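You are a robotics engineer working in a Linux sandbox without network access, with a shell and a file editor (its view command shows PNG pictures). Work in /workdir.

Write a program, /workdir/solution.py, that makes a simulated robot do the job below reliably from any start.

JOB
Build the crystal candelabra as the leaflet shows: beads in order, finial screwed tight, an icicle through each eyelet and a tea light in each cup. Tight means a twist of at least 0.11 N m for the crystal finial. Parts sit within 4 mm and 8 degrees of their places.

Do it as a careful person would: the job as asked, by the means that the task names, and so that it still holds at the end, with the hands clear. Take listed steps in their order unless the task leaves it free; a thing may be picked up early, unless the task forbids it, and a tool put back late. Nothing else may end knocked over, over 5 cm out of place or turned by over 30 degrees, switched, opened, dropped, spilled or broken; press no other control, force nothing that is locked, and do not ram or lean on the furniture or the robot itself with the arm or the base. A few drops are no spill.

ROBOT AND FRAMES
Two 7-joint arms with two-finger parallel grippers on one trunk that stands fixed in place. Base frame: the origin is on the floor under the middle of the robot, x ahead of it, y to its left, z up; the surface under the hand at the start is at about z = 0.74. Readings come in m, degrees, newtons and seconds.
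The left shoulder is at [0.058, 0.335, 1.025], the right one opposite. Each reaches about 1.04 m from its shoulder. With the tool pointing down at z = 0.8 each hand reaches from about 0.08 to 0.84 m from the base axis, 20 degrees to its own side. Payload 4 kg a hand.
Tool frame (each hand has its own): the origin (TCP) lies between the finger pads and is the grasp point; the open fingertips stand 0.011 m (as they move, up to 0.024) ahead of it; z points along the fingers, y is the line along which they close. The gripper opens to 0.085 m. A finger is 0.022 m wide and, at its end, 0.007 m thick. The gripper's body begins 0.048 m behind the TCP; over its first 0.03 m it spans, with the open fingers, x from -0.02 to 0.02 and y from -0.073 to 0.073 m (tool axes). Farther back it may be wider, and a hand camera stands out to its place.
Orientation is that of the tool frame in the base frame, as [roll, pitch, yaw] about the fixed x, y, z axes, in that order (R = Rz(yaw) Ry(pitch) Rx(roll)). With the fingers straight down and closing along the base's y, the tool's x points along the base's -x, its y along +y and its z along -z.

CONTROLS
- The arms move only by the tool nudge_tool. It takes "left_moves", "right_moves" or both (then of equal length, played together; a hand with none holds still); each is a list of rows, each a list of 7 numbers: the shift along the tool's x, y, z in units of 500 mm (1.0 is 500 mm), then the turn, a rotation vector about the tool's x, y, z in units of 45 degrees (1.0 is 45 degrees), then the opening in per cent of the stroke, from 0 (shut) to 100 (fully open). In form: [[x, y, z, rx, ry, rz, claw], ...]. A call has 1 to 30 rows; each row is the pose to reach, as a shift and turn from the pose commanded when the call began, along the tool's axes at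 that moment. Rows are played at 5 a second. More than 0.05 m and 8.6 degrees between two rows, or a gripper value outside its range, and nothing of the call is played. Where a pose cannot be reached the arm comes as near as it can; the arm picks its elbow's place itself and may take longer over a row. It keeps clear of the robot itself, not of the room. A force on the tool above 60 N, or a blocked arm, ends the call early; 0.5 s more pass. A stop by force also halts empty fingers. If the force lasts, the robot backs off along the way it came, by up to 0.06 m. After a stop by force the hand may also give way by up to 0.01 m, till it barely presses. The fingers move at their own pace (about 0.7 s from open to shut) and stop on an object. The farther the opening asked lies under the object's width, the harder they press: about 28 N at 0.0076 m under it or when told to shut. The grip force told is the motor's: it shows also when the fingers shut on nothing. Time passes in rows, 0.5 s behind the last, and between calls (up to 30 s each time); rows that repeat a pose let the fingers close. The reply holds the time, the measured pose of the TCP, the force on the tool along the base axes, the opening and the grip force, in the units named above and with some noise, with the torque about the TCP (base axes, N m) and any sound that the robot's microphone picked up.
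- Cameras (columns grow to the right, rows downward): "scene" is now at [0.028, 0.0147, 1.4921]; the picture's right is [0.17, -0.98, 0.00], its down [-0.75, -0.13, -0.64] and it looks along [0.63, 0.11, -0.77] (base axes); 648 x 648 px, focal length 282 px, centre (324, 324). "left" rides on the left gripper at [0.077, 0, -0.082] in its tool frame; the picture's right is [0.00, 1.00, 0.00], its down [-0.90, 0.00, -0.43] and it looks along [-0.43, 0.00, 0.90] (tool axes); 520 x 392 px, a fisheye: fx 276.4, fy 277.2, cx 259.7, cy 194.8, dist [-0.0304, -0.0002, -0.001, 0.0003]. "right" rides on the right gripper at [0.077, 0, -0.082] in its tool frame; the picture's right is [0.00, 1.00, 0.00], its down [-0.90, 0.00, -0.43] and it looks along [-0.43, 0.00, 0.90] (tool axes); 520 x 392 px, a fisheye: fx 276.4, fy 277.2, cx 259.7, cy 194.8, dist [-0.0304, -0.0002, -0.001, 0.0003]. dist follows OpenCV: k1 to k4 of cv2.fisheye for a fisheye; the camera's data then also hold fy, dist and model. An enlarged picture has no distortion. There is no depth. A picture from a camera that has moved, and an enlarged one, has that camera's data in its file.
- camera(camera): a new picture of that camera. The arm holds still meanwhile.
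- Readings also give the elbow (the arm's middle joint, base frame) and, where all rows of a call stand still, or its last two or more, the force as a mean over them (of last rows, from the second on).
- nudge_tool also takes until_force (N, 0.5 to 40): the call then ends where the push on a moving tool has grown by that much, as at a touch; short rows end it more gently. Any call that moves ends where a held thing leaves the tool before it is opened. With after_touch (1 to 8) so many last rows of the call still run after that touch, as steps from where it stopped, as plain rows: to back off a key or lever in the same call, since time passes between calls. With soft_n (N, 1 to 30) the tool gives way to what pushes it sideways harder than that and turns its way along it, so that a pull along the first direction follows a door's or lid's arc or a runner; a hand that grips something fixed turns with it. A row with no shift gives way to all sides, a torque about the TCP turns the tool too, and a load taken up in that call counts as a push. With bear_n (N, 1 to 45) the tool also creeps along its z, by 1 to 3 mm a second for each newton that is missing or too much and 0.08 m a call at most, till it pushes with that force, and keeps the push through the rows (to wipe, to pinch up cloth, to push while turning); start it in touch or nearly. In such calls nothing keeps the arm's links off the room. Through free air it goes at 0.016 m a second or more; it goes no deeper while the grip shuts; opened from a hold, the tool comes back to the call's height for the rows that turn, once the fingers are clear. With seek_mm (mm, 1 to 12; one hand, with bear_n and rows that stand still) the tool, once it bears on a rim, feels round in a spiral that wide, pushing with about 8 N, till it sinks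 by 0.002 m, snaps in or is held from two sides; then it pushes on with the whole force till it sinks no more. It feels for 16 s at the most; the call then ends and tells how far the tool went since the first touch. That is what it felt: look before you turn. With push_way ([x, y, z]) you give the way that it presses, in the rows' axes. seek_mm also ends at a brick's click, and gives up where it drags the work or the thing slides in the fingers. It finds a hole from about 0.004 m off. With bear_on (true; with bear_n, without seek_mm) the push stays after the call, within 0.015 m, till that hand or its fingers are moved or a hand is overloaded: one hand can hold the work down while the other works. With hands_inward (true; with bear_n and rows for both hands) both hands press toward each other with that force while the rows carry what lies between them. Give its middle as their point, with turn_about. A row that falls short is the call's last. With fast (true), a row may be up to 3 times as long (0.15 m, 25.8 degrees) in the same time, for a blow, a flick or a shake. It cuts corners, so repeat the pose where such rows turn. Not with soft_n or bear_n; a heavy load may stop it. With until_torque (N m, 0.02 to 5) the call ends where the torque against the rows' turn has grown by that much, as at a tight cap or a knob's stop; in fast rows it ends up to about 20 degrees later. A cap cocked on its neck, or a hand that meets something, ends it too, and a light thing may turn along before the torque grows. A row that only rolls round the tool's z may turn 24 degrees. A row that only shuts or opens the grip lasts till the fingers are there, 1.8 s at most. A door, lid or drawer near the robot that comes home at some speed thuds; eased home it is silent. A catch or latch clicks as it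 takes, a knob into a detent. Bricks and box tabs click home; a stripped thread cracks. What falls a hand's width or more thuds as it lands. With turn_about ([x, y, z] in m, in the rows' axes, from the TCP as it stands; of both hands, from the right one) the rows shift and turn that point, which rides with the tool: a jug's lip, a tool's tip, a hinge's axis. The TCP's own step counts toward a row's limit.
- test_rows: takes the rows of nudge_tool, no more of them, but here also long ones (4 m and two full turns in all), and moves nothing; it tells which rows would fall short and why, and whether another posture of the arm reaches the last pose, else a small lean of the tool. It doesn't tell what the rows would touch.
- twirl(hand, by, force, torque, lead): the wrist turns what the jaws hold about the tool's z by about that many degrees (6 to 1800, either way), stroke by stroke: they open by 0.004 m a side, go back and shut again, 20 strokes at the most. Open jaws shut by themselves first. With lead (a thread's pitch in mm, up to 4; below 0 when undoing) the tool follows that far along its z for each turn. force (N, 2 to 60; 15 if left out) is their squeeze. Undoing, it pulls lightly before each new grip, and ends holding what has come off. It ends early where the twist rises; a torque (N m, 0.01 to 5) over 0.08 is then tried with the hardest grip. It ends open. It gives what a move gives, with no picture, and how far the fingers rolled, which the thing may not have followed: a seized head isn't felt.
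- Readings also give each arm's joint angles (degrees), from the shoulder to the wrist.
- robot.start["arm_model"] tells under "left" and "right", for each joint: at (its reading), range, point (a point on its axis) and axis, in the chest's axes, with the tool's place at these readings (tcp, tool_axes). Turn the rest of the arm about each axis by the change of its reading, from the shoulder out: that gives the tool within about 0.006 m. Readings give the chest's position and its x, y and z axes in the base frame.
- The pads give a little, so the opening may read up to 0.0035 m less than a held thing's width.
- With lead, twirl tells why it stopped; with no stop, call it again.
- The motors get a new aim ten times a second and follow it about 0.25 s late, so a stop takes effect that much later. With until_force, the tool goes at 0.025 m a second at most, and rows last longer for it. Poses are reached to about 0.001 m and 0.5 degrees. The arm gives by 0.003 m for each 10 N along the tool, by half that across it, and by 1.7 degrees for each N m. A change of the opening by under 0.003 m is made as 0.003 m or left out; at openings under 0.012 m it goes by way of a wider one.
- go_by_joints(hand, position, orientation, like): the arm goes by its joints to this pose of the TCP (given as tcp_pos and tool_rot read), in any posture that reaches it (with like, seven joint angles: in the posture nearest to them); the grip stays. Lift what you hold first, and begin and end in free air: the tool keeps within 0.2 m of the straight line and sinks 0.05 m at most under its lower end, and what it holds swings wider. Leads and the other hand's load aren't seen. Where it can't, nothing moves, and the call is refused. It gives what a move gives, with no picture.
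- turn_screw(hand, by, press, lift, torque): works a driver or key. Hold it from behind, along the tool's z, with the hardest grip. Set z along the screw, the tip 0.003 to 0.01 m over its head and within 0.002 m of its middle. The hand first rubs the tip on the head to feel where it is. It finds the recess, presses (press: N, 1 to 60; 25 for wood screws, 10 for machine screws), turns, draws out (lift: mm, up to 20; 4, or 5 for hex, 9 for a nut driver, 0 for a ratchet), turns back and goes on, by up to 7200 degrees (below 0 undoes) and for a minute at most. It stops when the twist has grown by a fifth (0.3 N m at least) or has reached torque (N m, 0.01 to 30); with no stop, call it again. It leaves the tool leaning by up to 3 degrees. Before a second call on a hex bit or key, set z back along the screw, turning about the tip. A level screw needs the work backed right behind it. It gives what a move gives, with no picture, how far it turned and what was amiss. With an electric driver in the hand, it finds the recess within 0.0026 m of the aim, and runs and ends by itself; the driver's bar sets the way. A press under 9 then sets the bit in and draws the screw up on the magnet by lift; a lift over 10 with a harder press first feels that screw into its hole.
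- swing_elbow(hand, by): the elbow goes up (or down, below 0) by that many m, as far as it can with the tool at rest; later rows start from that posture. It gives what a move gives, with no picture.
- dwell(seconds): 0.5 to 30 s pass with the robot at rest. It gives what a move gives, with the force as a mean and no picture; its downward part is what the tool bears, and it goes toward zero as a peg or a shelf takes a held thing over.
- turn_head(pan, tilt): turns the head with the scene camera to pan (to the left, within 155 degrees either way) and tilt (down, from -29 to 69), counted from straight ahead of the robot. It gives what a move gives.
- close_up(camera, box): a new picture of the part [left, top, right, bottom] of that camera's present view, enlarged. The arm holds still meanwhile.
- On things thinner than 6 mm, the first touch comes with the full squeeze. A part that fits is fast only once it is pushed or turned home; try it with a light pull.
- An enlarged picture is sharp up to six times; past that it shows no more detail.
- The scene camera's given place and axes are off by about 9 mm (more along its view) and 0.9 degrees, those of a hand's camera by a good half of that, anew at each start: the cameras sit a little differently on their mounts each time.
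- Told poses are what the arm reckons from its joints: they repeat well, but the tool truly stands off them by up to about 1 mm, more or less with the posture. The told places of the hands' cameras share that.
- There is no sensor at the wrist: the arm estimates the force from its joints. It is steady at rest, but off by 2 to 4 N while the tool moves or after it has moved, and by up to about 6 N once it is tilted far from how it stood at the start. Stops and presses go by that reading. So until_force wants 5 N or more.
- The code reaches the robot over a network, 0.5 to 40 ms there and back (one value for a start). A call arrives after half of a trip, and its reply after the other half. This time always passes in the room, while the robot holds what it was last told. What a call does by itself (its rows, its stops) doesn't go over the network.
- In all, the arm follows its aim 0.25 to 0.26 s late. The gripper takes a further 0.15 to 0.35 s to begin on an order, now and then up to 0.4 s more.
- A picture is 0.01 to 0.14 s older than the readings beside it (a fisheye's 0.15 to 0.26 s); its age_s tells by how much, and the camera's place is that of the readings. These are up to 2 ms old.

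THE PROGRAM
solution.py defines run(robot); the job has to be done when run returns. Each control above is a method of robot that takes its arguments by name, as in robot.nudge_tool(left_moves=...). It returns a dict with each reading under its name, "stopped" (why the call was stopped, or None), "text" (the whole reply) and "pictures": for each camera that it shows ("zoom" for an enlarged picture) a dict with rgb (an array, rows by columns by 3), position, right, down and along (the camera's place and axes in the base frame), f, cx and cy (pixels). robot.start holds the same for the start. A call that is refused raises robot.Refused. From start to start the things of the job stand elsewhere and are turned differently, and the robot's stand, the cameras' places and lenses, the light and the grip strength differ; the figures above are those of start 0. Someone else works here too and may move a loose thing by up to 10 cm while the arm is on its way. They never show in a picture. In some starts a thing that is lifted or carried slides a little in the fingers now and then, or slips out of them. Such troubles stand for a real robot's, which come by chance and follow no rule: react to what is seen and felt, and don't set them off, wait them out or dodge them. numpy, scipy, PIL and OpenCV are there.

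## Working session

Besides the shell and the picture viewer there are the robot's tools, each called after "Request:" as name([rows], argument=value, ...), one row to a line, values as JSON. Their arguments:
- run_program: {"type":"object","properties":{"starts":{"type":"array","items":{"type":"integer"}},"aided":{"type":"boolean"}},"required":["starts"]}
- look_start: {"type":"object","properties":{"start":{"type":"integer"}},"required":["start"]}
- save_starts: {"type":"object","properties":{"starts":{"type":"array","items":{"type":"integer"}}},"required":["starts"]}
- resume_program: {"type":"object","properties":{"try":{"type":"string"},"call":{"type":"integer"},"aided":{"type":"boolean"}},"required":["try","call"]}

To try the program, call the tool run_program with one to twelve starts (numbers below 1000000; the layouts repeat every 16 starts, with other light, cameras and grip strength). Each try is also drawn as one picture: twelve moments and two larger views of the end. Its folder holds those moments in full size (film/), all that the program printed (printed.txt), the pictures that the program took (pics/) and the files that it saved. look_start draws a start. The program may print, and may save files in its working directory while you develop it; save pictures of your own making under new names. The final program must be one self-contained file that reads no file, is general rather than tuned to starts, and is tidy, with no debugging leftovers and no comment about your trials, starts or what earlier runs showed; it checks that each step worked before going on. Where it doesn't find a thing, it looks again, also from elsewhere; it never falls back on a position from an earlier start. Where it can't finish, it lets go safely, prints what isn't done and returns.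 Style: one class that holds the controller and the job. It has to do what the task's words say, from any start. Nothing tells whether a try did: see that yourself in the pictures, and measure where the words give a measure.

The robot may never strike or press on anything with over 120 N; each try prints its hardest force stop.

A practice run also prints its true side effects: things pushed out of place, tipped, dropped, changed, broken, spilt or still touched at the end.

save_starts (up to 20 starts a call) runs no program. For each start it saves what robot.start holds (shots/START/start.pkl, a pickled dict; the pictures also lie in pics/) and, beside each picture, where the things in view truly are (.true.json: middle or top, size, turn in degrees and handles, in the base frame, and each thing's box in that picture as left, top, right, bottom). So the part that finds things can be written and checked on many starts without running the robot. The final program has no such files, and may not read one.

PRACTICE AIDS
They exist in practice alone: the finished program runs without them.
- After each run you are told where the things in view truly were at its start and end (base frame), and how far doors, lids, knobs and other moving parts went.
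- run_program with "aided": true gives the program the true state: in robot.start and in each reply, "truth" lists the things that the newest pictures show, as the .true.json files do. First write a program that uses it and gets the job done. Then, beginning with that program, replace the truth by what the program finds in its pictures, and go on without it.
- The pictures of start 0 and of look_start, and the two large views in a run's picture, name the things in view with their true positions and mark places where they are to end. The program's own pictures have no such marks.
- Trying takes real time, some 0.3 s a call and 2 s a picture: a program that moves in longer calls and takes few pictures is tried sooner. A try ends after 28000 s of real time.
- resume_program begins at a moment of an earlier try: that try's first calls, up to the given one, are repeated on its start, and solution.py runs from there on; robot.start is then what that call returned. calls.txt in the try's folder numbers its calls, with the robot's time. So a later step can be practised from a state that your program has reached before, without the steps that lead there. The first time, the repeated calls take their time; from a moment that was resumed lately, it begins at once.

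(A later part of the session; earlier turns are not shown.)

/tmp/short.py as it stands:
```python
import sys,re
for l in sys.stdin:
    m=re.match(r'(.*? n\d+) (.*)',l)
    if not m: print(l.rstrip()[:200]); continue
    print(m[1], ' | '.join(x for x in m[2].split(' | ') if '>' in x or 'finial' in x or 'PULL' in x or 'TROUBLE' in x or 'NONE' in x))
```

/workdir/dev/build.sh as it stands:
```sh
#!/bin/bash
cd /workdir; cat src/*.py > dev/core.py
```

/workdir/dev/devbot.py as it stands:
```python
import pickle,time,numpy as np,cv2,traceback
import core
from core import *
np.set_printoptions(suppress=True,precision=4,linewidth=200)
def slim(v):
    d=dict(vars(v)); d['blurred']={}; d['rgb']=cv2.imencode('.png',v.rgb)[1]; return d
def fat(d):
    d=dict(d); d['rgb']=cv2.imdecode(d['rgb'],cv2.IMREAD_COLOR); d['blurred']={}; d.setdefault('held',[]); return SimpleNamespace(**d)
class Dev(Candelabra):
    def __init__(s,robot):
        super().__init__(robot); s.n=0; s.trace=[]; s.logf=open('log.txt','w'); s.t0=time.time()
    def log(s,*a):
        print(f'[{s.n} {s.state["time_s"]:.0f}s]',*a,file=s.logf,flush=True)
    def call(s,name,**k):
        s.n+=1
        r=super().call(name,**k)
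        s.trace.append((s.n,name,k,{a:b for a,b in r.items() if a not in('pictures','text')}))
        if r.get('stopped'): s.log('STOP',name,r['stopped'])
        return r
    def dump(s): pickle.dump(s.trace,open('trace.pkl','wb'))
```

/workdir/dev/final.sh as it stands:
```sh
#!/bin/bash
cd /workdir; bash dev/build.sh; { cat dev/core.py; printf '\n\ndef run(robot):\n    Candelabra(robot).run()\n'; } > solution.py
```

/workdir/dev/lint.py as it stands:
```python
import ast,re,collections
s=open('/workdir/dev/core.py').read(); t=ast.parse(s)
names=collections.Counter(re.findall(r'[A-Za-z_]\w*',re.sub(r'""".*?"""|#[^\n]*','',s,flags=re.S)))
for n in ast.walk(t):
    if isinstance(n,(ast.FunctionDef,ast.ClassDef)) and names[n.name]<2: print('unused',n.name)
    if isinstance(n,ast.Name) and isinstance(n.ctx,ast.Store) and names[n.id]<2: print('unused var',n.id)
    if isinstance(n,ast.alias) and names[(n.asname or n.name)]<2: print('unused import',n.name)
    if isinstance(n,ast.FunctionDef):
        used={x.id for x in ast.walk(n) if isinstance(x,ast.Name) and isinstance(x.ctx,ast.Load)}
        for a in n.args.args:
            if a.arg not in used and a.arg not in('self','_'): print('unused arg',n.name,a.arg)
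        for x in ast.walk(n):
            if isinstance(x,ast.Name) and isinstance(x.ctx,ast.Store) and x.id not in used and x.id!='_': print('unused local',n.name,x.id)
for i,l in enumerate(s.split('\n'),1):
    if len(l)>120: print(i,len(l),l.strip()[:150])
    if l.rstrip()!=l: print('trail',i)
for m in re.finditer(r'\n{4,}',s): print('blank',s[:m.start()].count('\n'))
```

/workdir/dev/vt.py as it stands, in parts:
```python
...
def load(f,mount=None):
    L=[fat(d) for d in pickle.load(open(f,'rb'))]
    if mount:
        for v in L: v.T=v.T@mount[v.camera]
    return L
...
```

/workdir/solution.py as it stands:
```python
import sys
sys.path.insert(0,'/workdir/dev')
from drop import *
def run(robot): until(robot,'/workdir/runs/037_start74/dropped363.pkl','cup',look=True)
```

```bash
cd /workdir; grep -n "^RESTS\|^STAGES\|^TILTS" -A3 src/*.py | head; (TH=2 V=1 timeout 1500 python dev/drymap.py 10 icicle@84 > /tmp/map10.txt 2>&1 &) ; python dev/lint.py; awk 'length>120' dev/core.py | head
```

```text
src/c_wsearch.py:10:RESTS = {"icicle rack": (0,), "cup rack": (0,), "crown": (0,), "light": (0, 20), "bead": (0,), "cup": (0, 30, 50, 67),
src/c_wsearch.py-11-         "foot": (0, 20), "spacer": (0, 25), "finial": (90,), "ball": (), "icicle": ()}
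src/c_wsearch.py-12-FALLEN = {"light": (70, 90, 110, 135), "bead": (45, 90), "cup": (90, 160, 180), "foot": (128, 180), "spacer": (90,),
src/c_wsearch.py-13-          "finial": (0, 70, 110), "ball": (0, 45, 90), "icicle": (86,)}
--
src/d_arm.py:144:STAGES = {"foot": (48, 128), "cup": (49, 90), "light": (90,)}
src/d_arm.py-145-GAPE, NARROW, SQUEEZE, RELEASE = 14 * MM, 8 * MM, 5.5 * MM, 9 * MM
src/d_arm.py-146-# How far a part is lifted before it is pulled out from under the crown.
src/d_arm.py-147-LOW_RISE = 7 * MM
unused Candelabra
unused run
```

Request:
resume_program(try="037_start74", call=878)

```text
start 74: the program ran to its end; ended at 2693 s after 1433 calls; force stops 0; side effects: none; picture: runs/040_start74/film.png
truly, at the start (base frame, m): candelabra base middle [0.545, 0.186, 0.84], turned -76.0 degrees; silver stem foot middle [0.696, 0.089, 0.761], turned -55.0 degrees; teal crystal bead middle [0.609, -0.125, 0.762], turned 108.0 degrees; rhinestone spacer middle [0.676, 0.212, 0.753], turned 176.0 degrees; clear crystal ball middle [0.705, -0.106, 0.767], turned 107.0 degrees; rhinestone spacer middle [0.463, 0.155, 0.753], turned 102.0 degrees; candelabra crown middle [0.505, 0.522, 0.757], turned -128.0 degrees; teal crystal bead middle [0.683, -0.22, 0.754], turned 131.0 degrees; crystal peg cup middle [0.465, -0.214, 0.765], turned -166.0 degrees; gold tea light middle [0.312, 0.338, 0.765], turned -6.0 degrees; teal icicle middle [0.491, 0.289, 0.787], turned -76.0 degrees; crystal peg cup middle [0.391, 0.156, 0.765], turned -96.0 degrees; gold tea light middle [0.435, 0.243, 0.767], turned -81.0 degrees; teal icicle middle [0.532, 0.299, 0.787], turned -76.0 degrees; crystal peg cup middle [0.431, -0.028, 0.765], turned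 43.0 degrees; gold tea light middle [0.279, 0.458, 0.764], turned -45.0 degrees
truly, at the end (base frame, m): candelabra base middle [0.548, 0.183, 0.84], turned -79.0 degrees; silver stem foot middle [0.548, 0.182, 0.774], turned -30.0 degrees; teal crystal bead middle [0.548, 0.183, 0.905], turned 61.0 degrees; clear crystal ball middle [0.548, 0.184, 0.844], turned 96.0 degrees; rhinestone spacer middle [0.548, 0.183, 0.868], turned 122.0 degrees; candelabra crown middle [0.548, 0.184, 0.882], turned -170.0 degrees; teal crystal bead middle [0.548, 0.183, 0.801], turned -67.0 degrees; crystal peg cup middle [0.465, -0.215, 0.765], turned -166.0 degrees; gold tea light middle [0.31, 0.337, 0.764], turned -6.0 degrees; teal icicle middle [0.485, 0.228, 0.865], turned 158.0 degrees; crystal peg cup middle [0.635, -0.133, 0.765], turned -127.0 degrees; gold tea light middle [0.531, 0.413, 0.767], turned -57.0 degrees; teal icicle middle [0.612, 0.138, 0.865], turned 64.0 degrees; crystal peg cup middle [0.431, -0.028, 0.765], turned 43.0 degrees; gold tea light middle [0.278, 0.457, 0.764], turned -45.0 degrees; teal icicle middle [0.504, 0.12, 0.865], turned 13.0 degrees
built 12 calls 1433
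```

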